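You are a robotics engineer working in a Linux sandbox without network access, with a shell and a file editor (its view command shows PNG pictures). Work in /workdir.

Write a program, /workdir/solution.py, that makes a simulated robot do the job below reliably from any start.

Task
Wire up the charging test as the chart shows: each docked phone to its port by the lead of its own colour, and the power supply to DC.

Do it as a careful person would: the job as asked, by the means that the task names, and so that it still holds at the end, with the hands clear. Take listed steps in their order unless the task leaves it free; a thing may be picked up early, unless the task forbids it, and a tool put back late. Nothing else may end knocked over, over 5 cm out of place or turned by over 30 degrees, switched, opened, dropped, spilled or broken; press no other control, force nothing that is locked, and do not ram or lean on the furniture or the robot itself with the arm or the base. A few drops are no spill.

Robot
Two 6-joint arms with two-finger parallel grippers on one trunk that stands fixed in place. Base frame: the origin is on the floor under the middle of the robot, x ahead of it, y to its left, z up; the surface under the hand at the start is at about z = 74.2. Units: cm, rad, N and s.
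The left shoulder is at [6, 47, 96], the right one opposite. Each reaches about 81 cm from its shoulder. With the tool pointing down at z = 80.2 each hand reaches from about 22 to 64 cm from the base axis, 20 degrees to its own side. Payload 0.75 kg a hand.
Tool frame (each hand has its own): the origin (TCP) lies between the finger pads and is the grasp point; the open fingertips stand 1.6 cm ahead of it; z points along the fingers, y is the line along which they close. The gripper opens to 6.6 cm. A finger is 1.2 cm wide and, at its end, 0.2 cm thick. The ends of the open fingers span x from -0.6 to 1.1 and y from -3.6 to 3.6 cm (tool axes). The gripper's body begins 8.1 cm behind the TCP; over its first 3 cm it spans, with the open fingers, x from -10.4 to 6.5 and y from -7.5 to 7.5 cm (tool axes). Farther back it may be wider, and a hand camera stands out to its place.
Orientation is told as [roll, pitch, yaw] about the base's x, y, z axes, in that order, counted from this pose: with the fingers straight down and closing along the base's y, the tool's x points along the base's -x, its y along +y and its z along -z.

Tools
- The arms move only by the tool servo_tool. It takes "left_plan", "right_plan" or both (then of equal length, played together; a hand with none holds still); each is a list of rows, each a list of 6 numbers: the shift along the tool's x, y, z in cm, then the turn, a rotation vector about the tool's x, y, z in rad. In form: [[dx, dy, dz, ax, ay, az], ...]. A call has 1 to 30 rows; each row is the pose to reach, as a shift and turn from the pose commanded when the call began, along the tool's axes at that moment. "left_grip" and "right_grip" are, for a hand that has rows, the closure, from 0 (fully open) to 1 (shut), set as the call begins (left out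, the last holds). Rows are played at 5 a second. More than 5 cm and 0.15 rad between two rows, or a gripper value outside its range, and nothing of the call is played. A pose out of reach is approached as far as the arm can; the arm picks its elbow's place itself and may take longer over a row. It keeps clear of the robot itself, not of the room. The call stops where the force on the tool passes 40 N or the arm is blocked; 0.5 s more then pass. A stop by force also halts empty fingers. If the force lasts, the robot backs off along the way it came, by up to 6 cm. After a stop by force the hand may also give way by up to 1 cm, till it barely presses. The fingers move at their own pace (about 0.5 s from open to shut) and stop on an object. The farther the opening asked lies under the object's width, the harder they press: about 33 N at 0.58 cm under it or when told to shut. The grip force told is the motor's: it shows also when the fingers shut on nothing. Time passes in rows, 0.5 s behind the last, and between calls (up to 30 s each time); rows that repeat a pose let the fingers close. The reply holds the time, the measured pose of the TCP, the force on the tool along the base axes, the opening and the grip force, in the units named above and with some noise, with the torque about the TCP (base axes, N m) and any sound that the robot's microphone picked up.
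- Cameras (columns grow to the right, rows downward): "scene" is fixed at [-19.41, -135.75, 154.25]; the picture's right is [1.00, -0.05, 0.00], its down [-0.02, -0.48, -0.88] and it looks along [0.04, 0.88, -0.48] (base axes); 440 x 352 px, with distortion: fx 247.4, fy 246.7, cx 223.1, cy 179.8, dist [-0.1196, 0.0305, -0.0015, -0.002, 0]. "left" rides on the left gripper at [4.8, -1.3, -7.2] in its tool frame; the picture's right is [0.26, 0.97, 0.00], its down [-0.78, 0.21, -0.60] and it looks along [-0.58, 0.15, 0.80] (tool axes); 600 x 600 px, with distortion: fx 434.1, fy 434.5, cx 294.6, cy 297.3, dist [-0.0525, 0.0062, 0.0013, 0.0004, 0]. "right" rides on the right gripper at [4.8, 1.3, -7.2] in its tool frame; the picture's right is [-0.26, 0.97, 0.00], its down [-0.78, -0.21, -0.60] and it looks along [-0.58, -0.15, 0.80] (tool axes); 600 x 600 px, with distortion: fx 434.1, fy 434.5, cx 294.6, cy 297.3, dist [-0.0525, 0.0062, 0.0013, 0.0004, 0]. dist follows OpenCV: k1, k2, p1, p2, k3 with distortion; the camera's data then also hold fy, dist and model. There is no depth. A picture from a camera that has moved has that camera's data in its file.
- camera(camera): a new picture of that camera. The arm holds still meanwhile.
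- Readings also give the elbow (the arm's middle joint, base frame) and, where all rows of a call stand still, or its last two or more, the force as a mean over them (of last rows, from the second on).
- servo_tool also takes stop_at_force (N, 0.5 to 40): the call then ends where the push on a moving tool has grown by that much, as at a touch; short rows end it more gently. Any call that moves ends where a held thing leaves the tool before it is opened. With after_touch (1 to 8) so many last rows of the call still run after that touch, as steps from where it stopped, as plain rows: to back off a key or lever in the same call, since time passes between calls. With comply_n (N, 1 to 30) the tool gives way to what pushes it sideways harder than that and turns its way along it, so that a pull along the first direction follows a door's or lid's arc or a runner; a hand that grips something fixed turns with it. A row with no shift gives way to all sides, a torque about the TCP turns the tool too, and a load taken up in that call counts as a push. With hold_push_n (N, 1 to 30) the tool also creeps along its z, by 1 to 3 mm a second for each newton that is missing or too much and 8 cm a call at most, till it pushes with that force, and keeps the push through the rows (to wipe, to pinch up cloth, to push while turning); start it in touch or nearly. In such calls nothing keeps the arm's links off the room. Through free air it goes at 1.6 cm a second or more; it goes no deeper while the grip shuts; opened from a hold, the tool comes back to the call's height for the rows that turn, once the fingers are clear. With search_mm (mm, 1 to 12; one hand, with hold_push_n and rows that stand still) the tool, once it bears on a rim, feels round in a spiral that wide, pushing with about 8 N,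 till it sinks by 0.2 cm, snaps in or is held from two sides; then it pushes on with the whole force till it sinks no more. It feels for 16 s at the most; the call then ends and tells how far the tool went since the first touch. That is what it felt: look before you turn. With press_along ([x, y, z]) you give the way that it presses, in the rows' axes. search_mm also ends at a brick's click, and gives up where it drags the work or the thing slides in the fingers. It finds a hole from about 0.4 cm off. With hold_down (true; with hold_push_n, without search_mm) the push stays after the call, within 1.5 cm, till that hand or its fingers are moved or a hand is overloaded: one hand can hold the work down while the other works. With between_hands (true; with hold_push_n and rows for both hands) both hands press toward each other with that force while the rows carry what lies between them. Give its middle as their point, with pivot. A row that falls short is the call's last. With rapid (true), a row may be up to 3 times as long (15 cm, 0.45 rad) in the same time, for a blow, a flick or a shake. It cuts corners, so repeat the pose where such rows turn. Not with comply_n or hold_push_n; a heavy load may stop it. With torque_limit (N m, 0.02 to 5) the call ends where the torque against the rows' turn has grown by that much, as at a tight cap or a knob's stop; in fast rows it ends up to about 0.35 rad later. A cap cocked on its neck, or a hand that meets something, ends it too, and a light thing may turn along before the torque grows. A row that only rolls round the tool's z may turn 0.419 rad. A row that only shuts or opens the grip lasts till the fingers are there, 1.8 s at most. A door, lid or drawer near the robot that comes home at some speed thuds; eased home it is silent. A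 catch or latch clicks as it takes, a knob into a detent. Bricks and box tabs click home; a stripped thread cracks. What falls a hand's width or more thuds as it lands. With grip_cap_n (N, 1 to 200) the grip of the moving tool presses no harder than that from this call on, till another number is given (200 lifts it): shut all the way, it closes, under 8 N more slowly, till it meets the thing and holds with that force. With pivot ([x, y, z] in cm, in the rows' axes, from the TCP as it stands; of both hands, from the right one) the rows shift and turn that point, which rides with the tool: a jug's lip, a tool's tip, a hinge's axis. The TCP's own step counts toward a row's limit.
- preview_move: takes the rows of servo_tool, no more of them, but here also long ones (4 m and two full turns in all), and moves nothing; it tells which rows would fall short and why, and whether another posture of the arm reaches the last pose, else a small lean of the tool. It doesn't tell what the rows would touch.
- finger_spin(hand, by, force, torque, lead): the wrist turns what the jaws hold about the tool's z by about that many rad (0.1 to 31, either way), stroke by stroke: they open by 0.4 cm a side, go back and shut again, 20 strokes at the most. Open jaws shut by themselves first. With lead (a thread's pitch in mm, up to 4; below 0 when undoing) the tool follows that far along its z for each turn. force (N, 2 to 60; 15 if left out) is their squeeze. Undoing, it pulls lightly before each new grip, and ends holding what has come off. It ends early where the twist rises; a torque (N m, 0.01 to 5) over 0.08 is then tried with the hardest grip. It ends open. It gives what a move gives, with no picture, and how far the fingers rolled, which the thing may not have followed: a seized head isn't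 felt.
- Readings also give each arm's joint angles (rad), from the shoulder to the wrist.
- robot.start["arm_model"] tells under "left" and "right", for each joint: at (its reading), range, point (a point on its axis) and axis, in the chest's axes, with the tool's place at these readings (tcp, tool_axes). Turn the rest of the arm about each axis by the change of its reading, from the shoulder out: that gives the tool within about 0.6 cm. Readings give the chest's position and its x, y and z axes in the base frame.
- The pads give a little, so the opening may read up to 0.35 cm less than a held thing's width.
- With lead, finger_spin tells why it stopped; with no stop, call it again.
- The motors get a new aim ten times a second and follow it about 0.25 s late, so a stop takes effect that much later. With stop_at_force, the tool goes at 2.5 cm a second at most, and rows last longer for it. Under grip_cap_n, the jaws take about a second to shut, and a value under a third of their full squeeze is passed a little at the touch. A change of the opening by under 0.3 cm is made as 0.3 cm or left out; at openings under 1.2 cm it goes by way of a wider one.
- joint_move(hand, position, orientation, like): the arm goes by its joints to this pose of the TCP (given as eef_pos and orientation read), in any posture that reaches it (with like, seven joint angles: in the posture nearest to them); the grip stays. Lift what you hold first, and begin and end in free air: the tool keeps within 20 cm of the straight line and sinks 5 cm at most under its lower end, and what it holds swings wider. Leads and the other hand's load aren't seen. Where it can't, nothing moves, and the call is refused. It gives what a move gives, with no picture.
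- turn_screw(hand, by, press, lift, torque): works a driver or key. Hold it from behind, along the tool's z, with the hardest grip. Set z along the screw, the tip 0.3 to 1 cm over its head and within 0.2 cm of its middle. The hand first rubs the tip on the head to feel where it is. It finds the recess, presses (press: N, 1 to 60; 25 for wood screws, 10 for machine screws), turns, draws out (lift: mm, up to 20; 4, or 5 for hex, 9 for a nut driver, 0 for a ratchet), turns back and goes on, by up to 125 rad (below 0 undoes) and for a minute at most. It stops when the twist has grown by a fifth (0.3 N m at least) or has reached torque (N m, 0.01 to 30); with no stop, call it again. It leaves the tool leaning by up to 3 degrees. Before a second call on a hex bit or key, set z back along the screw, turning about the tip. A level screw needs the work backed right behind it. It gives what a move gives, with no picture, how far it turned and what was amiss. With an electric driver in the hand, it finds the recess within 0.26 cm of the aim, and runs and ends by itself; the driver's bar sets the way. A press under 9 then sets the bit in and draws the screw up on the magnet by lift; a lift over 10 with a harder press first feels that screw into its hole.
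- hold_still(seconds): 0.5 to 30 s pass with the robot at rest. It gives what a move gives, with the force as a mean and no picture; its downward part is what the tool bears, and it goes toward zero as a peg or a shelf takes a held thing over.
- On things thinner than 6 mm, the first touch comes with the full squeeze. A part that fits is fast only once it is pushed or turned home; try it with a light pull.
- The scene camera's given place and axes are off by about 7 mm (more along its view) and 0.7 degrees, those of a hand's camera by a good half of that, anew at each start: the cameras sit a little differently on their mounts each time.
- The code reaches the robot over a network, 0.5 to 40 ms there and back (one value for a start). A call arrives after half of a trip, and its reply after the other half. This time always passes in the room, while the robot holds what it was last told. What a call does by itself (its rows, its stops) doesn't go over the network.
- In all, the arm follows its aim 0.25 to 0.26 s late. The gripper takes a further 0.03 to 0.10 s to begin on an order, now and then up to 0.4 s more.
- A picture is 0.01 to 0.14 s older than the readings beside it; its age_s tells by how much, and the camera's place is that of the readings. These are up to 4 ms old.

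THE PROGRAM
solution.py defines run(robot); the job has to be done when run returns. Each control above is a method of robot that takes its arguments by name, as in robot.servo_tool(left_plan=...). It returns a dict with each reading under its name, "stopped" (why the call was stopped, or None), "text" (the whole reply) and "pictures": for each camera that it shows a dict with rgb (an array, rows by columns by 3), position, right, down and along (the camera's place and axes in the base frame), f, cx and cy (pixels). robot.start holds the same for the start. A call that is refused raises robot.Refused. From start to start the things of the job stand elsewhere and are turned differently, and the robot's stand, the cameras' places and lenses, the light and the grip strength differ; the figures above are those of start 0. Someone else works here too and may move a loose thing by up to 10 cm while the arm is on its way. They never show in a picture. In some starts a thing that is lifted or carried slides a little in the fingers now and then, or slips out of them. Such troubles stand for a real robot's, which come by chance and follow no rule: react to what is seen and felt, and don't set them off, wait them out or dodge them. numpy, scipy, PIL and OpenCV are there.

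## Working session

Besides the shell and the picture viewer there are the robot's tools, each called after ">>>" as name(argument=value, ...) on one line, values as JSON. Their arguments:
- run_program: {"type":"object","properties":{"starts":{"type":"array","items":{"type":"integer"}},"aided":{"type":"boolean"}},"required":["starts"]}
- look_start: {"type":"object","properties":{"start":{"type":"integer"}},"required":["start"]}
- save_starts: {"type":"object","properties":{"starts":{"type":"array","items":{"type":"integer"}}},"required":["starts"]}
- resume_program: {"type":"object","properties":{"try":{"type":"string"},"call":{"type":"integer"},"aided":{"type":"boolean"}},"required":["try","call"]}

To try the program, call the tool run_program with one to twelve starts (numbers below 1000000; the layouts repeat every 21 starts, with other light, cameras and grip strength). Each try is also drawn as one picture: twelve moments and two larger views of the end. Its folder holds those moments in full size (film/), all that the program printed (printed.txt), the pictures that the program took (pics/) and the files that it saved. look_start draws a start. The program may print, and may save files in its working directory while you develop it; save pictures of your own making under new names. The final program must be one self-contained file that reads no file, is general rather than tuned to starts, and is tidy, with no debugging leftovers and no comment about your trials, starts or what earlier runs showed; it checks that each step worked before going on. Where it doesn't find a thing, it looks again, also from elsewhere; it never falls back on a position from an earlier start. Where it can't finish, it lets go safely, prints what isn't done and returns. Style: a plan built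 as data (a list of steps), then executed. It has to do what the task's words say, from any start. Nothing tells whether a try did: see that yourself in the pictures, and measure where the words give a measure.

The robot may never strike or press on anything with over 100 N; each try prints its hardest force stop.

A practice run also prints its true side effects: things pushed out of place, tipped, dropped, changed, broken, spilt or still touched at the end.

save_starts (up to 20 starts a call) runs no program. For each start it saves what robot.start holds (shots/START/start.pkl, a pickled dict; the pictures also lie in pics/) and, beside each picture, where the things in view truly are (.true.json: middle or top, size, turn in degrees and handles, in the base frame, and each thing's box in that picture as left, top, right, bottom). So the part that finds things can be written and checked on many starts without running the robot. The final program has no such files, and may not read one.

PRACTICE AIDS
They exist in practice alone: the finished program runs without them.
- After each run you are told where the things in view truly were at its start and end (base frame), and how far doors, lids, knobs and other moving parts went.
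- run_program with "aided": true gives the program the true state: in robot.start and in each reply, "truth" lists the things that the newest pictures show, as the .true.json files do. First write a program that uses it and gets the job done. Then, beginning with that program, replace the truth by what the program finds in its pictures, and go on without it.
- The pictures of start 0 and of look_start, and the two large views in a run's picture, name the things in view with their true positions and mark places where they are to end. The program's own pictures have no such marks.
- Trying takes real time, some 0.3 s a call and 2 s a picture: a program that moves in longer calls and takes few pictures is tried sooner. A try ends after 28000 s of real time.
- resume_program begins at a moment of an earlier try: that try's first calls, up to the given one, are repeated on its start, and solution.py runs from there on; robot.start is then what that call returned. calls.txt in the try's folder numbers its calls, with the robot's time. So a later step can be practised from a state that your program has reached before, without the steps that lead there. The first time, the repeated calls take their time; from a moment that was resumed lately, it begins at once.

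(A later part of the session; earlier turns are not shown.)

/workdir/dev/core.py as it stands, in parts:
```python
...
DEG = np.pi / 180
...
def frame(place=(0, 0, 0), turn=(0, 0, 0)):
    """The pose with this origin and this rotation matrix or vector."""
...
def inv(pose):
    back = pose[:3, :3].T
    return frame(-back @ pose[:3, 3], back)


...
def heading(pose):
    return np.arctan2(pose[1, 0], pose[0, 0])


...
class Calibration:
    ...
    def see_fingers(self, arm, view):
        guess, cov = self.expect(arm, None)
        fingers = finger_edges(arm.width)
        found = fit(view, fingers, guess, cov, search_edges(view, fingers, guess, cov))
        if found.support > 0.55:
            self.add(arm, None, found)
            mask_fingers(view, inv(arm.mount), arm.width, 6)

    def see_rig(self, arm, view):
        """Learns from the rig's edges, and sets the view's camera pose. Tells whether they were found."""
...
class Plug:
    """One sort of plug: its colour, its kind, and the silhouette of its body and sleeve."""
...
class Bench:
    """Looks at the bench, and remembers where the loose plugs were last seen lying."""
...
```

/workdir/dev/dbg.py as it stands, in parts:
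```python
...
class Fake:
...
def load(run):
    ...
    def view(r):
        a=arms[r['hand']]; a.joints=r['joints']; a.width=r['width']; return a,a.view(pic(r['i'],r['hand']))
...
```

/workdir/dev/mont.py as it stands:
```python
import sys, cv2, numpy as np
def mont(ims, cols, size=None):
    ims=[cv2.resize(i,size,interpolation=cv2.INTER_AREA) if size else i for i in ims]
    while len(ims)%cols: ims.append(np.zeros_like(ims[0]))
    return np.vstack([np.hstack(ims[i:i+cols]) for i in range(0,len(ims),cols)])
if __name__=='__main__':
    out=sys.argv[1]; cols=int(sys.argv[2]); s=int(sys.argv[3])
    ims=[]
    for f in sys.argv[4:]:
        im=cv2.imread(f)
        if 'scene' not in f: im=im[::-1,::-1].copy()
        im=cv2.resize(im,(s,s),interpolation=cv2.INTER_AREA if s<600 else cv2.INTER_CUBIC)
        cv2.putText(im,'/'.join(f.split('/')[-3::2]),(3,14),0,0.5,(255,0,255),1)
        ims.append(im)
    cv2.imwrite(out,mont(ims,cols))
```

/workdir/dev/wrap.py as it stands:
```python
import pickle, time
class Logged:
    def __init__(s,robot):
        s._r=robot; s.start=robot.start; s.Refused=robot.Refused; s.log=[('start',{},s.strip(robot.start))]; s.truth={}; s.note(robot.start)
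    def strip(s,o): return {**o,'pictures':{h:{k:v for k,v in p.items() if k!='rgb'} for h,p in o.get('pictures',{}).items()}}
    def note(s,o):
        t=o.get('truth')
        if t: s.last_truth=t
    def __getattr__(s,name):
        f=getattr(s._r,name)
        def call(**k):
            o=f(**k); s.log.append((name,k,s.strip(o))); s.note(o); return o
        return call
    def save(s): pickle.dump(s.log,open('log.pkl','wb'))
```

```bash
cd /workdir; cat dev/src/8_ways.py dev/src/9_job.py
```

```text
# ---------------------------------------------------------- ways to take a plug

FINGER_END = 1.647
CORD = 0.25
MAT_FRONT = -25
HAND_POINTS = np.vstack([grid(np.linspace(-10.4, 6.5, 7), np.linspace(-7.5, 7.5, 7), [-8.1]),
                         grid([4, 6.5], [-3, 0, 3], [-5.5]),
                         grid([-2.1, 1.8], [-3, 3], [-4]), grid([-1.1, 1.3], [-2.2, 2.2], [-1])])


@dataclass
class Grasp:
    """How a hand takes a plug. The spot, in the plug's axes, is where the fingers' front corners come."""
    arm: Arm
    plug: Plug
    tilt: float
    spot: np.ndarray
    half: float
    gap: float
    drag: float = 0.0

    @property
    def by_body(self):
        return self.half > CORD

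    @property
    def tool(self):
        """The tool's pose in the plug's axes."""
        height = FINGER_END * np.cos(self.tilt) + 0.95 * np.sin(self.tilt) - self.plug.kind.half[2]
        return self.spot @ tool_pose((-1.6 * np.sin(self.tilt), 0, height), (0, -self.tilt, 0))

    def strain(self, pose):
        """How awkward it is to hold the plug at this pose; endless if the hand would meet the rig."""
        tool = pose @ self.tool
        points = apply(tool, HAND_POINTS)[:, None]
        inside = (points > RIG_BOXES[:, 0] - 0.2) & (points < RIG_BOXES[:, 1] + 0.2)
        return np.inf if inside.all(2).any() else self.arm.strain(tool)


def clutter_in(view):
    """How surely each pixel shows a lead; what the fingers hide counts a little."""
    leads = np.maximum(view.coloured(), lead_mask(view, "black", view.focal[0] / view.camera[2, 3]))
    return np.where(view.clear > 0, leads, np.float32(0.2))


class Surroundings:
    """What lies on and around a plug, as a view from above shows it."""

    def __init__(self, view, sighting):
        self.view, self.plug, self.pose = view, sighting.plug, sighting.level
        self.lead, self.lead_shows = trace_lead(view, sighting)
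        to_camera = inv(view.camera) @ sighting.pose

        def filled(*clouds):
            image = np.zeros(view.clear.shape, np.uint8)
            for cloud in clouds:
                cv2.fillConvexPoly(image, cv2.convexHull(np.int32(np.round(view.pixels(apply(to_camera, cloud))))), 1)
            return image > 0

        cord = grid([-0.4, 0.4], [-0.35, 0.35], [-0.35, 0])
        own = filled(self.plug.body * 1.15, self.plug.sleeve * [1, 1.3, 1.3], *(apply(spot, cord) for spot in self.lead))
        self.clutter = np.where(own, cv2.erode(view.foreign(self.plug.colour), np.ones((2, 2))), clutter_in(view))
        alike = lead_mask(view, self.plug.colour, view.focal[0] / view.camera[2, 3]) * view.clear > 0.5
        touching = np.uint8(alike & ~own & filled(self.plug.body * [1.9, 1.8, 1.5]))
        touching = cv2.findNonZero(cv2.erode(touching, np.ones((4, 4))))
        if touching is not None:
            cv2.fillConvexPoly(self.clutter, cv2.convexHull(touching), 1)

    def clutter_at(self, points):
        return self.view.at(self.clutter, apply(self.pose, points))

    def hindrance(self, spot, half, gap):
        """How much lies where the fingers would come down, and how much would be caught between them."""
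        lengthwise = np.linspace(-1.8, 0.2, 11)
        weights = np.where(lengthwise > -1.1, 1, 0.3)
        beside, between = (self.clutter_at(apply(spot, grid(lengthwise, np.linspace(-1, 1, 17) * reach, [0]))).reshape(11, -1)
                           for reach in (half + gap + 0.2, half))
        return (20 * beside.mean(1) + 5 * ramp(between.mean(1), 0.08, 0.25)) @ weights / weights.sum()

    def drag(self, spot):
        """How far the plug must be drawn back to come out from under what lies ahead of this spot."""
        line = [(x, 0, 0) for x in np.arange(-1.4, self.plug.nose[0, 3], 0.2)] + [pose[:3, 3] for pose in self.lead]
        line = np.array([point for point in line if point[0] > spot[0, 3] - 0.5])
        across = np.linspace(-1, 1, 9)[:, None] * (self.plug.kind.half[1] + 0.2) * Y
        if self.clutter_at(line[:, None] + across).mean(1).max() < 0.2:
            return 0.0
        return min(self.plug.nose[0, 3] - spot[0, 3] + 2.5, max((self.pose @ spot)[0, 3] - MAT_FRONT, 2))

    def holds(self):
        """Each (spot, half width, gap) at which the plug can be taken, with what speaks against it."""
        holds = [((frame(along * X), self.plug.kind.half[1], gap), abs(along - 0.6) + (0.7 - gap))
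                 for along in (0.6, 0.9, 0.2, -0.2) for gap in (0.7, 0.35)]
        holds += [((spot, CORD, 0.45), 1 + 0.1 * index + 4 * (1 - self.lead_shows[index:index + 3].mean()))
                  for index, spot in enumerate(self.lead[:-2])]
        return [(hold, cost + self.hindrance(*hold)) for hold, cost in holds]


def choose_grasp(arms, sighting, seat, around=None, detour=2.5):
    """The best grasp of a lying plug, and whether it also serves to plug it in."""
    plug, pose = sighting.plug, sighting.level
    holds = around.holds() if around else [((frame(0.6 * X), plug.kind.half[1], 0.7), 0)]
    options = []
    for (hold, cost), arm in itertools.product(holds, arms):
        tilts = (30, 36, 22, 12, 0) if hold[1] > CORD else (10, 0, 20)
        for rank, tilt in enumerate(tilts):
            grasp = Grasp(arm, plug, tilt * DEG, *hold)
            options.append((cost + 0.3 * rank + detour, grasp, False))
            if grasp.by_body and tilt > 20:
                options.append((cost + 0.3 * rank, grasp, True))
    best, chosen = np.inf, None
    for cost, grasp, direct in sorted(options, key=lambda option: option[0]):
        if cost - 0.3 < best:
            cost += grasp.strain(pose) + (grasp.strain(seat) if direct else 0)
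            if cost < best:
                best, chosen = cost, (grasp, direct)
    if chosen is None:
        raise Trouble(f"the {plug} lies out of reach")
    if around:
        chosen[0].drag = around.drag(chosen[0].spot)
    return chosen


def resting_places(arms, grasp, seat, start):
    """Poses on the mat, near the start, to which this grasp brings the plug and from which it can be plugged in."""
    plug = grasp.plug
    takers = [Grasp(arm, plug, 33 * DEG, frame(0.6 * X), plug.kind.half[1], 0.7) for arm in arms]
    takers = [taker for taker in takers if taker.arm.slack(seat @ taker.tool) > 0.8]
    own = any(taker.arm is grasp.arm for taker in takers)
    yaw = np.clip(heading(start), -0.4, 0.4) if own else -0.5 * grasp.arm.side
    places = []
    for place in grid(np.arange(-20, -7, 1.0), np.arange(-38, 39, 1.0)):
        pose = lying(plug, place, yaw)
        sprung = [lying(plug, place, turn * DEG) for turn in (-50, 50)]
        if grasp.arm.slack(pose @ grasp.tool) > 1.5 and any(
                min(taker.arm.slack(other @ taker.tool) for other in sprung) > 1.5 for taker in takers):
            places.append(pose)
    distances = [np.linalg.norm((pose - start)[:3, 3]) for pose in places]
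    return [pose for pose, distance in zip(places, distances) if distance < min(distances) + 11]


# ------------------------------------------------------------ knowing the bench

PLUGS = {colour: [Plug(colour, "slim"), Plug(colour, "wide")] for colour in HUES}
PLUGS["black"] = [Plug("black", "round")]
SURVEY = [((-22, 28, 23), 0, -15), ((-21, 8, 24), 0, 0), ((-16, 6, 11), 25, 20), ((-14, 26, 11), 25, -35)]
SWEEP = [(-20, 8), (-8, 8), (-8, 24), (-20, 24), (-20, 40), (-8, 40)]
CHART_VIEWS = [(1, -10, 48), (0, -8, 48), (1, -17, 46), (1, -3, 46), (0, -15, 52), (0, 0, 52)]
SURE = 0.55


class Bench:
    """Looks at the bench, and remembers where the loose plugs were last seen lying."""

    def __init__(self, robot):
        self.robot = robot
        self.arms = [Arm(robot, name) for name in HANDS]
        self.calibration = Calibration(self.arms)
        self.sightings, self.seated = [], []
        self.phones = {colour: np.zeros(len(DOCKS)) for colour in HUES}

    def use(self, arm):
        """Gets the other arm out of this one's way."""
        for other in self.arms:
            if other is not arm:
                other.park()
        return arm

    def nearest_arm(self, point):
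        return max(self.arms, key=lambda arm: arm.slack(tool_pose(point, (0, 0, 0))))

    def look(self, arm):
        view = arm.view()
        self.calibration.see_rig(arm, view)
        return view

    def look_at(self, arm, point, distance, tilt=0.0):
        self.use(arm).travel(arm.vantage(point, distance, tilt), opening=OPEN_WIDTH)
        return self.look(arm)

    def take_in(self, arm, view):
        """Learns all that a view with an open hand shows. Tells whether it shows the rig."""
        self.calibration.see_fingers(arm, view)
        if not self.calibration.see_rig(arm, view):
            return False
        for colour, counts in dock_colours(view).items():
            self.phones[colour] += counts
        if view.camera[2, 3] > 22:
            for colour in PLUGS:
                self.note(view, colour)
        return True

    def survey(self):
        """Calibrates each arm on the rig, and notes the phones and the plugs on the way."""
        found = {arm: int(self.take_in(arm, arm.view(self.robot.start["pictures"][arm.name]))) for arm in self.arms}
        for arm in self.arms:
            for place, tilt, yaw in SURVEY:
                place = np.multiply(place, [1, arm.side, 1])
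                place[2] = place[2] if found[arm] > 1 else max(place[2], 22)
                self.use(arm).travel(tool_pose(place, (0, -tilt * DEG, arm.side * yaw * DEG)))
                found[arm] += self.take_in(arm, arm.view())
        if min(found.values()) < 3:
            raise Trouble("the cameras do not find the charger and the docks")
        phones = pair_off(self.phones, DOCKS, 6)
        if phones is None:
            raise Trouble("the phones' colours cannot be told")
        return phones

    def read_chart(self):
        """The port that the chart gives for each colour."""
        rows = {}
        for hand, aside, distance in CHART_VIEWS:
            rows.update(read_rows(self.look_at(self.arms[hand], CHART_MIDDLE + aside * Y + Z, distance, 45 * DEG)))
            chart = pair_off(rows, DIGITS, 0.5)
            if chart:
                return chart
        raise Trouble("the chart cannot be read")

    def note(self, view, colour, expected=None):
        """Remembers and returns the loose plugs of this colour in the view; one that is expected may be half hidden."""
        plugs = [plug for plug in PLUGS[colour]
                 if plug.colour == "black" or all(step.plug is not plug for step in self.seated)]
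        boxes = np.vstack([RIG_BOXES] + [[apply(step.socket, [(-3.8, -0.9, -0.5), (0, 0.9, 0.5)])] for step in self.seated])
        fresh = []
        for new in find_plugs(view, plugs, boxes, [expected.place] if expected else []):
            if expected and new.score <= SURE and np.linalg.norm(new.place - expected.place) < 1.5:
                like = abs(wrap(heading(new.pose) - heading(expected.pose))) < 0.5
                fresh.append(Sighting(expected.plug, new.pose if like else expected.pose, new.score))
            elif new.score > SURE:
                fresh.append(new)
        self.sightings = fresh + [old for old in self.sightings if old is not expected and not any(
            new.plug is old.plug and np.linalg.norm(new.place - old.place) < 2 for new in fresh)]
        return fresh

    def recall(self, step):
        """The likeliest sighting of the step's plug; of a lead's two like ends, the one to the step's side."""
        known = sorted((seen for seen in self.sightings if seen.plug is step.plug), key=lambda seen: -seen.score)
        ends = 2 if step.plug.colour == "black" else 1
        return max(known[:ends], key=lambda seen: step.side * seen.place[1], default=None)

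    def forget(self, sighting):
        self.sightings = [other for other in self.sightings if other is not sighting]

    def locate(self, step):
        """A fresh sighting of the step's plug from above, with its view."""
        sweep = [np.array([x, side * y, 0]) for x, y in SWEEP for side in (1, -1)]
        last = step.socket[:3, 3]
        for _ in range(len(sweep) + 8):
            known = self.recall(step)
            if known:
                last = known.place
                try:
                    arm = choose_grasp(self.arms, known, step.seat)[0].arm
                except Trouble:
                    arm = self.nearest_arm(last)
                view = self.look_at(arm, last, 22)
                fresh = self.note(view, step.plug.colour, known)
                again = self.recall(step)
                if any(again is sighting for sighting in fresh):
                    return again, view
            elif sweep:
                sweep.sort(key=lambda point: np.linalg.norm(point - last))
                point = sweep.pop(0)
                self.note(self.look_at(self.nearest_arm(point), point, 28), step.plug.colour)
        raise Trouble(f"the {step.plug} is nowhere to be seen")

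    def clear_place(self, grasp, seat, start):
        """A clear place on the mat at which to set a plug down, so that it can be plugged in from there."""
        places = resting_places(self.arms, grasp, seat, start)
        if not places:
            raise Trouble(f"no hand can bring the {grasp.plug} to its socket")
        room = grid(np.arange(-2.5, 3.1, 0.25), np.arange(-2.6, 2.7, 0.2), [-0.2])
        weights = np.exp(-0.5 * ((room[:, 0] / 2) ** 2 + (room[:, 1] / 1.8) ** 2))
        view = self.look_at(grasp.arm, np.mean([pose[:3, 3] for pose in places], axis=0) + 2 * X, 27)
        points = np.array([apply(pose, room) for pose in places])
        blocked = np.maximum(view.at(clutter_in(view), points), 0.2 * (1 - view.at(view.clear, points)))
        moves = np.array([(pose - start)[:3, 3] for pose in places])
        costs = 60 * blocked @ weights / weights.sum() + 0.04 * np.linalg.norm(moves, axis=1) - 0.04 * moves[:, 0]
        for index in np.argsort(costs):
            if grasp.strain(places[index]) < np.inf:
                return places[index]
        raise Trouble(f"there is no place to set the {grasp.plug} down")


# --------------------------------------------------------------- handling plugs

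PUSHES = (4, 8, 12, 15, 17, 19, 21, 23, 25, 27)
LONGEST_LEAD = 8.0


class Hold:
    """A plug in a hand, with its pose in the tool's axes."""

    def __init__(self, bench, grasp, pose):
        self.bench, self.arm, self.plug = bench, grasp.arm, grasp.plug
        along = unit(pose[:3, 0] * [1, 0, 1])
        across = Y * np.sign(pose[1, 1])
        self.held = frame(pose[:3, 3] * [1, 0, 1], np.c_[along, across, np.cross(along, across)])
        self.cov = spread(inv(self.arm.mount) @ self.held, [0.1, 0.04, 0.08, 0.03, 0.05, 0.02])

    def check(self):
        if abs(self.arm.width + 0.08 - 2 * self.plug.kind.half[1]) > 0.2:
            raise Trouble(f"the {self.plug} is not squarely in the fingers")

    def measure(self, doubt):
        """Finds the plug anew in a picture; doubt is how far it may have slid."""
        self.check()
        arm, view = self.arm, self.bench.look(self.arm)
        sides = (int(np.sign(arm.mount[1, 3])),) if self.plug.colour in HUES else (1, -1)
        mask_fingers(view, inv(arm.mount), arm.width, 2, sides)
        guess = inv(arm.mount) @ self.held
        slide = np.array([1, 0.2, 1, 0.2, 1, 0.2])
        pose, cov, support = refine(view, self.plug, guess, self.cov + spread(guess, slide * doubt))
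        if support < 0.6:
            wider = refine(view, self.plug, guess, self.cov + spread(guess, [0.3, 0.04, 0.2, 0.04, 0.2, 0.04]), True)
            pose, cov, support = max((pose, cov, support), wider, key=lambda found: found[2])
        if support < 0.45:
            raise Trouble(f"the {self.plug} does not lie in the fingers as it should")
        self.held, self.cov = arm.mount @ pose, cov

    def tool_for(self, socket, offset):
        """The tool's pose that puts the plug's tip this far from the socket, square to it."""
        return socket @ frame(offset) @ inv(self.held @ self.plug.nose)

    def tip(self, socket):
        return (inv(socket) @ self.arm.pose @ self.held @ self.plug.nose)[:3, 3]

    def approach(self, socket):
        """Brings the tip to the socket's mouth in a steady forward run. Tells whether it is centred there."""
        arm = self.arm
        arm.move(self.tool_for(socket, (-5, 0, 0.8)), self.tool_for(socket, (-3, 0, 0)), pace=1.2, rest=0)
        arm.nudge(np.r_[1.3, -self.tip(socket)[1:]])
        self.measure(0.06)
        for _ in range(16):
            tip = self.tip(socket)
            if tip[0] > -0.05:
                break
            arm.nudge(np.r_[0.22, np.clip(-0.5 * tip[1:], -0.12, 0.12)])
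        self.check()
        return tip[0] > -0.3 and np.abs(tip[1:]).max() < 0.15

    def push(self, socket):
        """Pushes straight in, harder and harder, until the plug snaps home. Tells whether it did."""
        arm, start = self.arm, self.arm.pose
        lag, first = arm.aim - arm.joints, self.tip(socket)[0]
        depth, level = first, 0
        for _ in range(30):
            follow = arm.joints_for(shifted(start, max(depth - first, 0) * X), arm.joints) + lag
            point = apply(socket, self.tip(socket))
            for aside in np.arange(0, 0.6, 0.04):
                aim = follow + arm.give(PUSHES[level] * (X - arm.side * aside * Y), point)
                if np.linalg.norm((arm.pose_at(aim) - arm.pose)[:3, 3]) < LONGEST_LEAD:
                    break
            ran = arm.glide(aim, rest=1 if level < 3 else 4)
            tip = self.tip(socket)
            if "snap" in arm.heard:
                return True
            if not ran or np.abs(tip[1:]).max() > 0.3 or tip[0] > self.plug.kind.tip + 0.5:
                return False
            if level < 3 or tip[0] < depth + 0.06:
                level += 1
            if level == len(PUSHES):
                return False
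            depth = tip[0]
        return False

    def plug_in(self, socket):
        arm = self.arm
        self.measure(0.03)
        arm.travel(self.tool_for(socket, (-5.5, 0, 3)), 8, pace=2.5)
        for _ in range(4):
            self.measure(0.04)
            if self.approach(socket):
                lag = arm.aim - arm.joints
                home = self.push(socket)
                arm.glide(arm.joints + (0 if home else lag), rest=2)
                if home:
                    return
            arm.move(shifted(arm.aimed, -2.5 * X), self.tool_for(socket, (-5.5, 0, 1.5)), pace=1)
        raise Trouble(f"the {self.plug} does not go into its socket")


def let_go(arm):
    arm.grip(arm.width + 0.8)
    back = -arm.pose[:3, 2] * [1, 1, 0]
    arm.move(shifted(arm.aimed, 3 * Z), shifted(arm.pose, 8 * Z + 4 * back), pace=1.5)


def set_down(bench, grasp, place):
    arm, goal = grasp.arm, place @ grasp.tool
    bench.sightings.append(Sighting(grasp.plug, place, 1.0))
    try:
        arm.travel(shifted(goal, 2 * Z), 6, pace=2.5)
        arm.move(shifted(arm.aimed, goal[:3, 3] - arm.pose[:3, 3]), pace=0.7)
    finally:
        let_go(arm)


def pick_up(bench, grasp, sighting):
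    """Closes in on a lying plug by sight, takes it, and lifts it. Returns its pose in the tool's axes."""
    arm, plug = bench.use(grasp.arm), grasp.plug
    arm.travel(shifted(sighting.level @ grasp.tool, 4 * Z), 10, opening=2 * (grasp.half + grasp.gap))
    seen, cov = sighting, np.zeros((6, 6))
    for doubt in (0.4, 0.08):
        if grasp.by_body:
            view = bench.look(arm).without_foreign(plug.colour)
            guess = inv(view.camera) @ seen.pose
            pose, cov, support = refine(view, plug, guess, cov + spread(guess, [doubt, doubt, 0.05, 0.04, 0.04, 0.06]), True)
            if support < 0.45:
                raise Trouble(f"the {plug} is not where it was seen")
            seen = Sighting(plug, view.camera @ pose, support)
        goal = shifted(seen.level @ grasp.tool, 1.1 * Z)
        if doubt > 0.1:
            arm.move(goal, pace=2)
    arm.glide(arm.aim + arm.joints_for(goal, arm.joints) - arm.joints)
    arm.move(shifted(arm.aimed, -1.2 * Z), pace=0.5)
    arm.grip(0)
    if abs(arm.width + 0.08 - 2 * grasp.half) > (0.2 if grasp.by_body else 0.3):
        let_go(arm)
        raise Trouble(f"the fingers did not close squarely on the {plug}")
    held = inv(arm.pose) @ seen.pose
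    bench.forget(sighting)
    out = shifted(arm.aimed, 0.4 * Z - grasp.drag * (seen.level @ grasp.spot)[:3, 0])
    arm.move(out, shifted(out, (4.5 + 0.6 * max(-grasp.spot[0, 3], 0)) * Z), pace=1.3)
    return held


# -------------------------------------------------------------------- the job

@dataclass(eq=False)
class Step:
    """Put this plug into this socket; of a lead's two like ends, take the one to this side."""
    plug: Plug
    name: str
    socket: np.ndarray
    side: int = 1

    def __str__(self):
        return f"{self.plug} into {self.name}"

    @property
    def seat(self):
        return self.socket @ frame(-self.plug.kind.half[0] * X)


def harm(bench, first, later):
    """How likely the first step's lead is to fall across the later step's plug, or to drag it away."""
    moved, waiting = bench.recall(first), bench.recall(later)
    if first is later or moved is None or waiting is None:
        return 0.0
    parts = np.linspace(0, 1, 30)
    start, end = first.socket[:2, 3] - (3, 0), apply(moved.level, -11 * X)[:2]
    misses = np.linalg.norm(start + parts[:, None] * (end - start) - waiting.place[:2], axis=1)
    cover = np.max(np.exp(-0.5 * (misses / (2.5 + 1.5 * parts)) ** 2) * np.interp(parts, [0, 0.4], [3, 1]))
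    reach = np.linalg.norm(waiting.place - first.socket[:3, 3]) if first.plug.colour == later.plug.colour else 0
    return cover + 0.04 * max(reach - 25, 0)


def tidiest(bench, steps):
    """The steps in the order in which the fewest loose plugs get buried."""
    harms = np.array([[harm(bench, first, later) for later in steps] for first in steps])
    orders = np.array(list(itertools.permutations(range(len(steps)))))
    first, later = np.triu_indices(len(steps), 1)
    hands = np.array([bench.nearest_arm(step.socket[:3, 3]).side for step in steps])
    costs = harms[orders[:, first], orders[:, later]].sum(1) + 0.005 * np.abs(np.diff(hands[orders])).sum(1)
    return [steps[index] for index in orders[np.argmin(costs)]]


def make_plan(bench, phones, chart):
    """The steps: both ends of the phones' leads, then both ends of the supply's."""
    def port(plug, name):
        return Step(plug, f"port {name}", frame((CHARGER[0][0], PORTS[name], PORT_Z)))

    steps = []
    for colour, name in chart.items():
        slim, wide = PLUGS[colour]
        steps += [Step(slim, f"the {colour} phone", frame((0, phones[colour], DOCK_SOCKET_Z))), port(wide, name)]
    power, = PLUGS["black"]
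    supply = [Step(power, "the supply", frame((SUPPLY[0][0], OUTLET, OUTLET_Z)), side=-1), port(power, "DC")]
    return tidiest(bench, steps) + tidiest(bench, supply)


def connect(bench, step, attempt):
    """One go at a step: plugs the plug in, or moves it to where that can be done."""
    sighting, view = bench.locate(step)
    grasp, direct = choose_grasp(bench.arms, sighting, step.seat, Surroundings(view, sighting), 2 + attempt)
    place = sighting.level if direct else bench.clear_place(grasp, step.seat, sighting.level)
    held = pick_up(bench, grasp, sighting)
    if not direct:
        return set_down(bench, grasp, place)
    try:
        Hold(bench, grasp, held).plug_in(step.socket)
    except Trouble:
        set_down(bench, grasp, place)
        raise
    let_go(grasp.arm)
    bench.look(grasp.arm)
    bench.seated.append(step)


def run(robot):
    bench = Bench(robot)
    phones = bench.survey()
    plan = make_plan(bench, phones, bench.read_chart())
    for step in plan:
        for attempt in range(5):
            try:
                connect(bench, step, attempt)
            except Trouble as trouble:
                print(f"{step}: {trouble}")
                if "nowhere" in str(trouble):
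                    break
            if step in bench.seated:
                break
    for arm, y in ((0, 19), (0, 3), (1, -3), (1, -19), (1, -30)):
        bench.look_at(bench.arms[arm], (-2, y, 3), 22)
    for arm in bench.arms:
        arm.park()
    for step in plan:
        if step not in bench.seated:
            print("Not done:", step)
```

View /workdir/dev/z.png

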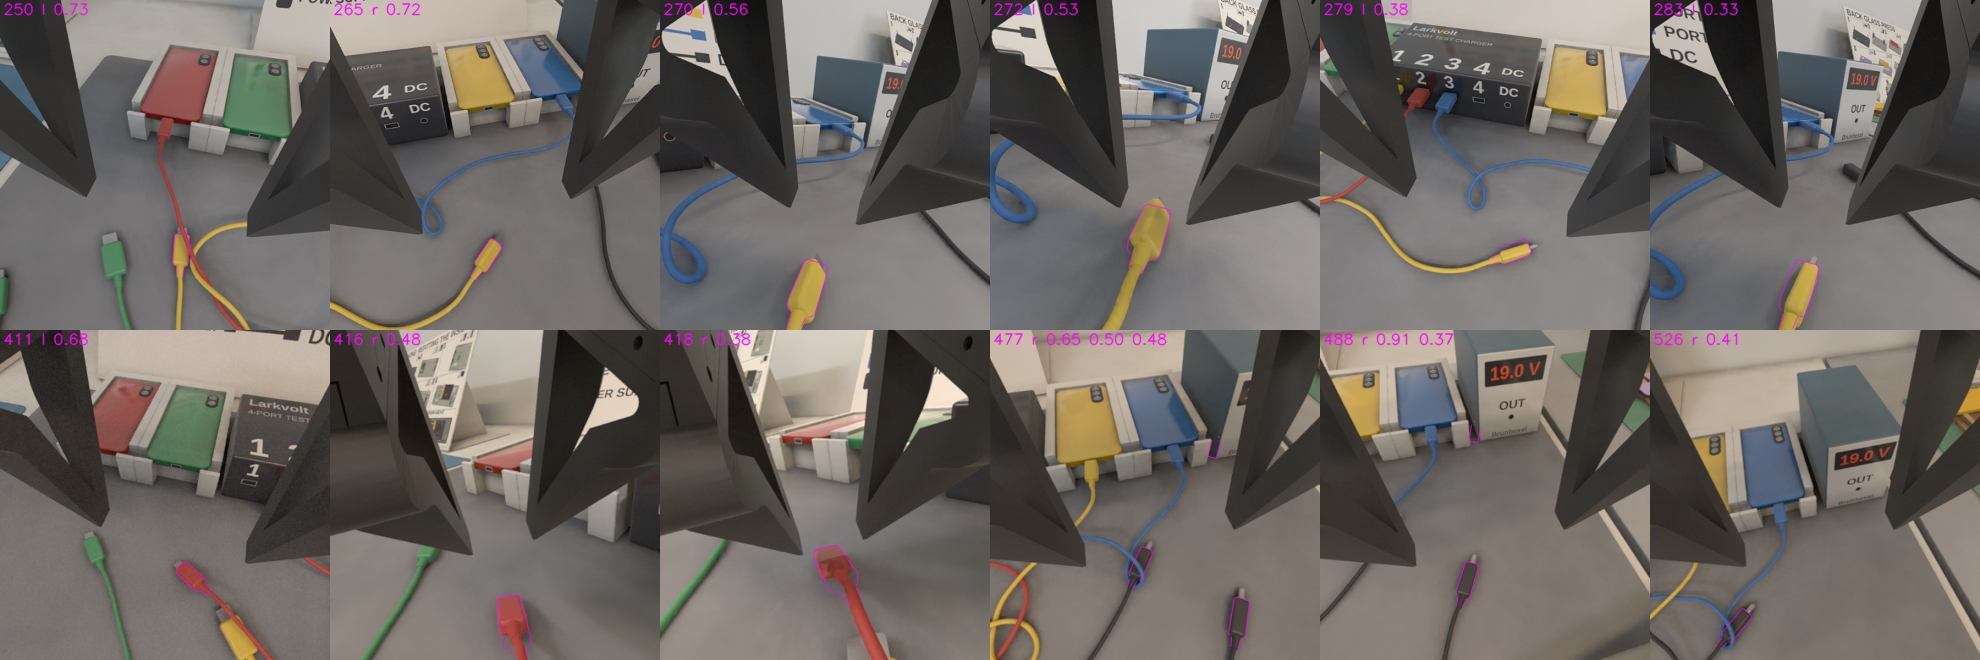

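```bash
cd /workdir; cat dev/tracer.py; cat dev/lg.sh; cat dev/show.py; cat dev/t8.py; ls; ls shots/2; python3 -c "
import json
d=json.load(open([f for f in __import__('glob').glob('shots/2/**/*.true.json',recursive=True) if 'scene' in f][0]))
print(json.dumps(d)[:3500])"
```

```text
"""Development wrapper: runs core.run with a log."""
import sys; sys.path.insert(0,'/workdir/dev')
import pickle, builtins, time, traceback
import numpy as np
from scipy.spatial.transform import Rotation
from wrap import Logged
np.set_printoptions(precision=2,suppress=True,linewidth=200)
def eul(T): return np.r_[T[:3,3],Rotation.from_matrix(T[:3,:3]).as_euler('xyz',True)]
def traced(C,robot,main=None):
    r=Logged(robot); OUT=open('out.txt','w'); REC=[]; S={'pic':0}
    def P(*a): builtins.print('%4d'%(len(r.log)-1),*a,file=OUT,flush=True)
    def both(*a): P('!!',*a); builtins.print(len(r.log)-1,*a)
    C.print=both; undo=[]
    def hook(obj,name,after=None,before=None):
        f=getattr(obj,name)
        def g(*a,**k):
            if before: before(*a,**k)
            o=f(*a,**k)
            if after: after(o,*a,**k)
            return o
        setattr(obj,name,g); undo.append((obj,name,f))
    def rig(o,c,arm,view):
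        view.index=len(r.log)-1; S['cal']=c
        REC.append(dict(i=view.index,hand=arm.name,camera=view.camera,mount=arm.mount,width=arm.width,rig=c.rig,ok=o,fits=[],tag=S.get('tag','')))
    hook(C.Calibration,'see_rig',rig)
    def ref(o,view,plug,guess,cov,wide=False):
        if S.get('finding'): return
        REC[-1]['fits'].append((plug.colour,plug.name,guess,o[0],o[2]))
        P('   fit',plug,'wide' if wide else '',round(o[2],2),'moved',eul(C.inv(guess@plug.nose)@o[0]@plug.nose),'' if REC[-1]['ok'] else 'norig')
    hook(C,'refine',ref)
    def found(o,view,plugs,*a):
        S['finding']=0
        for g in o[:3]: g.score>.3 and REC[-1]['fits'].append((g.plug.colour,g.plug.name,None,C.inv(view.camera)@g.pose,g.score))
        o=[g for g in o if g.score>(.3 if S.get('tag') else .55)]
        if o: P('  seen',*['%s %.1f %.1f %.0f (%.2f)'%(str(g.plug)[:-5],*g.pose[:2,3],C.heading(g.pose)*57.3,g.score) for g in o[:4]])
    hook(C,'find_plugs',found,lambda *a:S.update(finding=1))
    def con(b,step,*a,**k): S['tag']=str(step); P('== STEP',step)
    hook(C,'connect',None,con)
    hook(C,'pick_up',lambda o,b,g,s,*a:P('  gripped',g.arm.width,eul(g.tool@o)),lambda b,g,s,*a:P('  pick',g.arm.name,'tilt %.0f'%(g.tilt*57.3),'spot',g.spot[:2,3],'gap',g.gap,'drag %.1f'%g.drag,eul(s.pose)))
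    hook(C,'make_plan',lambda o,b,p,c:P('PLAN',p,c,[str(s.plug)[:-5] for s in o],'rig',b.calibration.state[:4]))
    hook(C,'read_rows',lambda o,v:P('  rows',o))
    hook(C.Hold,'approach',lambda o,h,s:P('  approach',o,h.tip(s),'slack %.1f'%h.arm.slack(h.arm.pose)))
    def pb(h,s): S['push']=(h,s); S['trail']=[]
    def pa(o,h,s): S['push']=None; P('  push',o,' '.join(S['trail']))
    hook(C.Hold,'push',pa,pb)
    def give(o,a,f,p): S['F']=f
    hook(C.Arm,'give',give)
    def gl(o,a,*x,**k):
        if S.get('push'): h,s=S['push']; S['trail'].append('%.0f%s:%.2f,%.2f,%.2f'%(S['F'][0],'%+.0f'%S['F'][1] if abs(S['F'][1])>.5 else '',*h.tip(s)))
    hook(C.Arm,'glide',gl)
    def pl(o,a,*x,**k):
        rep=r.log[-1][2]
        if rep['stopped']: P('  STOP',rep['stopped'][:100])
        if rep.get('heard'): P('  heard',rep['heard'])
        ex=[l[:150] for l in rep['text'].split('\n') if not l.startswith(('left','right','t:','chest','stop','heard'))]
        if ex: P('  note',ex)
    hook(C.Arm,'play',pl)
    hook(C,'set_down',None,lambda b,g,p:P('  set down',eul(p),g.arm.width))
    try: (main or C.run)(r)
    except Exception: P(traceback.format_exc()); raise
    finally:
        r.save(); pickle.dump(REC,open('rec.pkl','wb'))
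        for obj,name,f in undo: setattr(obj,name,f)
#!/bin/sh
# lg.sh RUN [from to]: compact log
awk -v a=${2:-0} -v b=${3:-99999} '$1>=a && $1<=b' /workdir/runs/$1*/out.txt | grep -v "   fit\|heard snap\|rows" | sed 's/  */ /g; s/ plug//g; s/np.float64//g' | cut -c1-${W:-170}
"""show.py RUN cols size i j k...  : hand pictures with fits; 'a-b' for ranges; CROP=x0,y0,x1,y1"""
from dbg import *
import os
def recs(run):
    log,st,pic=load(run); R=pickle.load(open(f'/workdir/runs/{run}/rec.pkl','rb'))
    def view(r):
        v=View(pic(r['i'],r['hand'])); v.camera=r['camera']; mask_fingers(v,inv(r['mount']),r['width'],6); return v
    return log,st,R,view
if __name__=='__main__':
    run=glob.glob('/workdir/runs/'+sys.argv[1]+'*')[0].split('/')[-1]; log,st,R,view=recs(run); cols,size=map(int,sys.argv[2:4]); want=[]
    for a in sys.argv[4:]:
        lo,hi=map(int,(a.split('-')*2)[:2]); want+=[r for r in R if lo<=r['i']<=hi]
    ims=[]
    for r in want:
        v=view(r); im=bgr(v)
        if not os.environ.get('RAW'):
          for c,k,g,p,sup in r['fits']:
            v.clear[:]=1; draw(v,Plug(c,k),p,im,col=(255,0,255))
        if os.environ.get('CROP'): x0,y0,x1,y1=map(int,os.environ['CROP'].split(',')); im=im[y0:y1,x0:x1]
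        im=cv2.resize(im,(size,size*im.shape[0]//im.shape[1]),interpolation=cv2.INTER_AREA if size<im.shape[1] else cv2.INTER_CUBIC)
        ims.append(label(im,f"{r['i']} {r['hand'][0]} "+' '.join('%.2f'%f[4] for f in r['fits'])))
    cv2.imwrite('/workdir/dev/z.png',mont(ims,cols)); print([r['i'] for r in want])
from show import *
log,st,R,view=recs('016_start0'); V=lambda i:view([r for r in R if r['i']==i][0])
print(read_rows(V(20)))
b=Bench(Fake(st))
for a in b.arms: b.take_in(a,a.view(st['pictures'][a.name]))
for i in (3,5,12,14):
    for c in PLUGS: b.note(V(i),c)
print(b.phones); plan=make_plan(b,pair_off(b.phones,DOCKS,3),pair_off(read_rows(V(20)),DIGITS,.5)); print([str(s) for s in plan])
ims=[]
for i,n in ((54,'red slim'),(515,'blue slim'),(380,'yellow wide'),(647,'black round plug into the s')):
    s=[s for s in plan if str(s).startswith(n)][0]; v=V(i); k=b.recall(s); t=time.time()
    f=b.note(v,s.plug.colour,k); g=b.recall(s); print(n,[(str(x.plug),x.place,round(x.score,2)) for x in f])
    A=Surroundings(v,g); gr,d=choose_grasp(b.arms,g,s.seat,A); print(gr.arm.name,gr.tilt/DEG,gr.spot[:2,3],gr.gap,gr.drag,d,np.array([c for _,c in A.holds()]),time.time()-t,len(resting_places(b.arms,gr,s.seat,g.level)))
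    im=bgr(v); draw(v,g.plug,inv(v.camera)@g.pose,im,col=(255,0,255))
    px=lambda P:v.pixels(apply(inv(v.camera)@g.level,P))
    for p in A.lead: cv2.circle(im,tuple(px(p[:3,3]-.15*Z).astype(int)),1,(255,255,255),-1)
    for sg in (1,-1): cv2.line(im,*[tuple(u) for u in px(apply(gr.spot,[(0,sg*(gr.half+gr.gap),0),(-1,sg*(gr.half+gr.gap),0)])).astype(int)],(0,255,255),2)
    c=px(np.zeros(3)).astype(int); sl=np.s_[max(c[1]-80,0):,max(c[0]-110,0):]; pad=lambda x:cv2.resize(cv2.copyMakeBorder(x[sl][:220,:220],0,220,0,220,0)[:220,:220],(440,440))
    ims+=[pad(im),pad(cv2.cvtColor(np.uint8(255*A.clutter),8))]
cv2.imwrite('z.png',mont(ims,4))
dev
pics
runs
shots
solution.py
start0
pics
start.pkl
{"time_s": 0.0, "things": [{"name": "red lead", "centre": [37.0, 9.4, 74.5], "corners": [[46.6, 11.4, 74.6], [33.0, 14.2, 74.6], [31.0, 6.7, 74.4], [44.1, 2.7, 74.6]], "top_z": 74.8, "box": [291, 191, 313, 197]}, {"name": "red slim plug", "centre": [48.8, 10.7, 74.6], "size": [1.3, 0.8, 3.2], "yaw": -106.0, "tilt": 90, "foot_top_z": [74.2, 75.0]}, {"name": "red wide plug", "centre": [46.5, 2.1, 74.6], "size": [1.7, 0.9, 3.6], "yaw": -106.0, "tilt": 90, "foot_top_z": [74.2, 75.1]}, {"name": "green lead", "centre": [26.2, 27.8, 74.1], "corners": [[35.6, 30.1, 74.6], [29.7, 36.9, 74.6], [19.8, 28.9, 73.4], [25.5, 21.2, 74.2]], "top_z": 74.6}, {"name": "green slim plug", "centre": [31.5, 38.5, 74.6], "size": [1.3, 0.8, 3.2], "yaw": -49.0, "tilt": 90, "foot_top_z": [74.2, 75.0]}, {"name": "green wide plug", "centre": [37.5, 31.8, 74.6], "size": [1.7, 0.9, 3.6], "yaw": -49.0, "tilt": 90, "foot_top_z": [74.2, 75.1]}, {"name": "yellow lead", "centre": [32.7, 17.5, 74.5], "corners": [[42.3, 17.4, 74.7], [38.4, 25.6, 74.6], [26.7, 19.9, 74.4], [30.8, 11.3, 74.4]], "top_z": 74.7}, {"name": "yellow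 slim plug", "centre": [40.5, 26.7, 74.6], "size": [1.3, 0.8, 3.2], "yaw": -63.0, "tilt": 90, "foot_top_z": [74.2, 75.0]}, {"name": "yellow wide plug", "centre": [44.5, 18.6, 74.7], "size": [1.7, 0.9, 3.6], "yaw": -61.0, "tilt": 89, "foot_top_z": [74.2, 75.2]}, {"name": "blue lead", "centre": [34.2, 1.3, 74.5], "corners": [[42.9, 5.9, 74.6], [29.6, 5.6, 74.7], [29.9, -3.3, 74.4], [42.9, -3.0, 74.6]], "top_z": 74.8}, {"name": "blue slim plug", "centre": [45.2, 6.0, 74.6], "size": [1.3, 0.8, 3.2], "yaw": -89.0, "tilt": 90, "foot_top_z": [74.2, 75.0]}, {"name": "blue wide plug", "centre": [45.4, -3.0, 74.6], "size": [1.7, 0.9, 3.6], "yaw": -90.0, "tilt": 90, "foot_top_z": [74.2, 75.1]}, {"name": "black lead", "centre": [39.2, -19.3, 74.4], "corners": [[48.0, -15.2, 74.7], [34.7, -14.8, 74.4], [34.9, -23.8, 74.4], [47.5, -24.2, 74.7]], "top_z": 74.7, "box": [302, 205, 330, 213]}, {"name": "black round plug", "centre": [50.6, -15.4, 74.7], "size": [1.2, 1.1, 3.8], "yaw": -93.0, "tilt": 90, "foot_top_z": [74.2, 75.3]}, {"name": "docked phone", "centre": [64.0, -3.9, 77.6], "size": [6.8, 14.2, 0.8], "yaw": -82.0, "tilt": 0, "foot_top_z": [77.2, 78.0], "box": [335, 194, 351, 199]}, {"name": "docked phone", "centre": [65.4, -12.8, 77.6], "size": [6.8, 14.2, 0.8], "yaw": -82.0, "tilt": 0, "foot_top_z": [77.2, 78.0], "box": [341, 198, 350, 204]}]}
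```

```bash
cd /workdir/dev; cat dbg.py wrap.py; ls; cat > t9.py <<'E'
from dbg import *
import json,glob
L={}
for s in range(21):
    st=pickle.load(open(f'/workdir/shots/{s}/start.pkl','rb'))
    th={}
    for f in glob.glob(f'/workdir/shots/{s}/**/*.true.json',recursive=True):
        for t in json.load(open(f))['things']: th[(t['name'],tuple(t['centre']))]=t
    b=Bench(Fake(st)); ok=[]
    for a in b.arms:
        v=a.view(st['pictures'][a.name]); b.calibration.see_fingers(a,v); ok.append(b.calibration.see_rig(a,v))
    rig=b.calibration.rig
    P=[]
    for (n,c),t in th.items():
        if n.endswith('plug'):
            col,k=n.split()[:2]; p=Plug(col,k); T=inv(rig)@frame(c,(t['yaw']+90)*DEG*Z); T=T@frame(-p.kind.tip/2*X); P.append((col,k,T))
    L[s]=(b.calibration.state[:4],P)
    print(s,ok,b.calibration.state[:4].round(1),len(P),' '.join('%s%s(%.0f,%.0f,%.0f)'%(c[0] if c!='black' else 'k',k[0],T[0,3],T[1,3],heading(T)/DEG) for c,k,T in sorted(P,key=lambda p:p[:2])))
pickle.dump(L,open('layouts.pkl','wb'))
E
python3 t9.py
```

```text
import sys; sys.path.insert(0,'/workdir/dev')
import pickle, json, glob, time
from core import *
from mont import mont
np.set_printoptions(precision=2,suppress=True,linewidth=200)
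class Fake:
    class Refused(Exception): pass
    def __init__(s,st): s.start=st
def bgr(view,gam=.7,k=1):
    im=(255*(np.clip(view.rgb[...,::-1],0,255)/255.)**gam).astype(np.uint8)
    return cv2.resize(im,None,fx=k,fy=k,interpolation=cv2.INTER_CUBIC) if k!=1 else im
def draw(view,shape,pose,im=None,k=1,col=(0,255,0),mask=True):
    if im is None:
        im=bgr(view,k=k)
        if mask: im[cv2.resize(view.clear,None,fx=k,fy=k)<.5,0]+=30
    P,n,_=shape.outline(view,pose); uv=view.pixels(P)
    for u,m in zip(uv,n):
        t=np.array([-m[1],m[0]])*1.5; a=((u-t+.5)*k-.5)*16; b=((u+t+.5)*k-.5)*16
        cv2.line(im,tuple(a.astype(int)),tuple(b.astype(int)),col,1,cv2.LINE_AA,4)
    return im
def label(im,t,y=14): cv2.putText(im,str(t),(3,y),0,.5,(255,0,255),1,cv2.LINE_AA); return im
def picture(run,i,hand,log):
    f=f'{run}/pics/{i:03d}_{hand}.png'
    return {**log[i][2]['pictures'][hand],'rgb':cv2.imread(f)[...,::-1]}
def load(run):
    run='/workdir/runs/'+run; log=pickle.load(open(run+'/log.pkl','rb'))
    files={h:sorted(glob.glob(f'{run}/pics/*_{h}.png')) for h in HANDS}; n={h:0 for h in HANDS}; pics={}
    for i,(name,k,o) in enumerate(log):
        for h in o['pictures']:
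            if h in HANDS: pics[i,h]=files[h][n[h]]; n[h]+=1
    def pic(i,h): return {**log[i][2]['pictures'][h],'rgb':cv2.imread(pics[i,h])[...,::-1]}
    st={**log[0][2],'pictures':{h:pic(0,h) for h in HANDS}}
    return log,st,pic
def restore(run):
    log,st,pic=load(run); state,rec=pickle.load(open(f'/workdir/runs/{run}/rec.pkl','rb'))
    arms={h:Arm(Fake(st),h) for h in HANDS}; c=Calibration(list(arms.values())); c.state=state
    for a in arms.values(): a.errors=state[c.columns(a)]
    def view(r):
        a=arms[r['hand']]; a.joints=r['joints']; a.width=r['width']; return a,a.view(pic(r['i'],r['hand']))
    return c,rec,view
import pickle, time
class Logged:
    def __init__(s,robot):
        s._r=robot; s.start=robot.start; s.Refused=robot.Refused; s.log=[('start',{},s.strip(robot.start))]; s.truth={}; s.note(robot.start)
    def strip(s,o): return {**o,'pictures':{h:{k:v for k,v in p.items() if k!='rgb'} for h,p in o.get('pictures',{}).items()}}
    def note(s,o):
        t=o.get('truth')
        if t: s.last_truth=t
    def __getattr__(s,name):
        f=getattr(s._r,name)
        def call(**k):
            o=f(**k); s.log.append((name,k,s.strip(o))); s.note(o); return o
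        return call
    def save(s): pickle.dump(s.log,open('log.pkl','wb'))
__pycache__
an1.py
an2.py
an3.py
an4.py
an5.py
an6.py
an7.py
an8.py
an9.py
ba0.py
ba1.py
ba2.py
ba3.py
build.sh
core.py
core_old.py
data.py
dbg.py
exp.py
exp2.py
exp3.py
gb.pkl
lg.sh
lib.py
m1.png
m2.png
m3.png
m4.png
mont.py
plot.py
res1.pkl
res2.pkl
show.py
src
t1.py
t2.py
t3.py
t4.py
t5.py
t6.py
t7.py
t8.py
t9.py
tracer.py
vis.py
wrap.py
z.png
z1.png
zoom.py
0 [np.True_, np.True_] [52.6 -6.4 74.1 -0.1] 10 kr(-3,-25,-34) kr(-8,-32,-34) bs(-14,-3,14) bw(-12,-12,15) gs(-11,34,-3) gw(-11,25,-3) rs(-3,3,-11) rw(-5,-6,-11) ys(-11,11,-12) yw(-13,1,-10)
1 [np.True_, np.True_] [53.   3.6 74.2 -0.1] 10 kr(-11,-26,-22) kr(-14,-34,-22) bs(-5,-9,-27) bw(-9,-18,-27) gs(-16,23,2) gw(-16,14,2) rs(-8,4,6) rw(-7,-5,6) ys(-8,18,13) yw(-6,9,13)
2 [np.True_, np.True_] [54.6  9.4 74.2  0.1] 9 kr(-8,-24,-11) bs(-10,-2,-7) bw(-11,-11,-8) gs(-19,32,33) gw(-14,24,33) rs(-6,2,-24) rw(-9,-6,-24) ys(-12,19,19) yw(-9,10,21)
3 [np.True_, np.True_] [ 53.8 -13.2  74.2  -0.1] 10 kr(-5,-27,-21) kr(-8,-35,-21) bs(-15,-8,13) bw(-13,-17,16) gs(-9,33,-11) gw(-11,24,-11) rs(-12,2,37) rw(-7,-5,33) ys(-14,8,-33) yw(-19,1,-33)
4 [np.True_, np.True_] [50.1  4.3 74.2 -0.2] 10 kr(-7,-24,1) kr(-7,-33,1) bs(-6,-9,-9) bw(-8,-18,-9) gs(-8,35,8) gw(-7,26,8) rs(-8,4,-18) rw(-11,-4,-18) ys(-13,19,24) yw(-9,11,25)
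5 [np.True_, np.True_] [51.2 -9.5 74.2 -0.2] 10 kr(-12,-16,-32) kr(-16,-24,-32) bs(-5,-11,1) bw(-5,-20,1) gs(-1,34,-28) gw(-6,27,-29) rs(-10,14,21) rw(-7,5,20) ys(-7,19,8) yw(-6,10,7)
6 [np.False_, np.True_] [ 54.4 -11.1  74.2  -0.1] 10 kr(-13,-26,22) kr(-10,-34,22) bs(-14,-3,-10) bw(-16,-12,-10) gs(-16,26,-24) gw(-19,17,-24) rs(-4,-5,0) rw(-5,-14,-2) ys(-8,16,11) yw(-6,7,11)
7 [np.True_, np.True_] [48.3 10.8 74.1  0. ] 10 kr(-4,-15,-21) kr(-7,-23,-21) bs(-4,2,-12) bw(-6,-7,-10) gs(-13,25,7) gw(-12,16,7) rs(-11,7,25) rw(-8,-2,18) ys(-8,22,15) yw(-5,13,15)
8 [np.True_, np.True_] [50.3 -6.9 74.2 -0. ] 10 kr(-14,-16,5) kr(-13,-25,5) bs(-10,-9,12) bw(-8,-18,12) gs(-10,34,-6) gw(-11,25,-6) rs(-6,5,-6) rw(-7,-3,-6) ys(-12,8,-22) yw(-16,-0,-21)
9 [np.True_, np.True_] [50.2  6.5 74.1  0. ] 10 kr(-4,-24,-15) kr(-7,-33,-15) bs(-6,-11,-7) bw(-7,-20,-7) gs(-15,24,-3) gw(-16,15,-3) rs(-4,4,-17) rw(-6,-4,-17) ys(-14,7,10) yw(-12,-1,10)
10 [np.False_, np.True_] [51.1 -4.1 74.1 -0.1] 10 kr(-12,-24,-18) kr(-15,-33,-18) bs(-11,-9,-22) bw(-15,-18,-22) gs(-4,24,-19) gw(-7,15,-19) rs(-4,6,-9) rw(-6,-3,-9) ys(-14,16,24) yw(-10,8,24)
11 [np.True_, np.True_] [50.5  6.6 74.1 -0. ] 10 kr(-13,-22,11) kr(-12,-31,11) bs(-10,-8,-20) bw(-13,-16,-20) gs(-17,28,6) gw(-16,19,6) rs(-8,5,-21) rw(-11,-3,-21) ys(-8,20,-25) yw(-11,11,-25)
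12 [np.True_, np.True_] [ 56.3 -14.8  74.1  -0.2] 10 kr(-7,-23,-3) kr(-7,-32,4) bs(-8,-9,12) bw(-7,-18,-1) gs(-21,25,27) gw(-18,17,27) rs(-8,3,16) rw(-6,-5,16) ys(-10,19,-27) yw(-14,11,-27)
13 [np.True_, np.True_] [51.5 -6.5 74.3 -0.2] 10 kr(-11,-27,29) kr(-6,-35,29) bs(-5,-11,-28) bw(-10,-19,-28) gs(-18,30,15) gw(-16,22,15) rs(-7,13,5) rw(-6,4,5) ys(-17,8,-21) yw(-20,-1,-20)
14 [np.True_, np.True_] [51.4 14.9 74.1  0.1] 8 kr(-13,-25,22) kr(-9,-34,22) bw(-8,-11,13) gs(-3,32,-4) gw(-4,23,-4) rs(-3,4,-6) ys(-4,20,-7) yw(-6,11,-7)
15 [np.True_, np.True_] [53.1  4.1 74.1  0.2] 10 kr(-15,-17,-29) kr(-19,-25,-29) bs(-9,-11,12) bw(-8,-20,12) gs(-6,33,-32) gw(-11,25,-32) rs(-7,5,-31) rw(-11,-2,-30) ys(-6,21,8) yw(-4,12,8)
16 [np.True_, np.True_] [49.9  2.4 74.1  0.1] 10 kr(-15,-17,10) kr(-14,-26,7) bs(-5,-10,6) bw(-5,-19,6) gs(-11,23,-30) gw(-15,15,-30) rs(-8,-6,19) rw(-5,-15,20) ys(-4,22,-14) yw(-6,14,-14)
17 [np.True_, np.True_] [50.6 -2.9 74.1  0.1] 10 kr(-11,-24,-21) kr(-14,-32,-21) bs(-15,-2,-3) bw(-16,-11,-3) gs(-10,35,21) gw(-7,26,21) rs(-11,5,9) rw(-9,-4,9) ys(-5,9,-6) yw(-6,-0,-6)
18 [np.False_, np.True_] [53.5  8.6 74.2  0.1] 9 kr(-11,-27,-4) bs(-12,-3,-2) bw(-13,-12,-2) gs(-3,30,11) gw(-1,21,11) rs(-5,13,-8) rw(-7,4,-2) ys(-9,17,5) yw(-8,8,4)
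19 [np.True_, np.True_] [ 57.1 -13.9  74.1  -0.1] 10 kr(-5,-22,2) kr(-5,-31,2) bs(-18,-3,22) bw(-14,-12,21) gs(-11,33,-9) gw(-13,24,-9) rs(-8,3,-2) rw(-8,-6,-4) ys(-15,10,-13) yw(-17,1,-10)
20 [np.True_, np.True_] [52.4 -0.2 74.2 -0.1] 10 kr(-14,-23,9) kr(-13,-32,9) bs(-8,-12,9) bw(-7,-21,9) gs(-15,24,20) gw(-12,15,18) rs(-8,3,-21) rw(-11,-5,-21) ys(-8,23,15) yw(-6,14,15)
```

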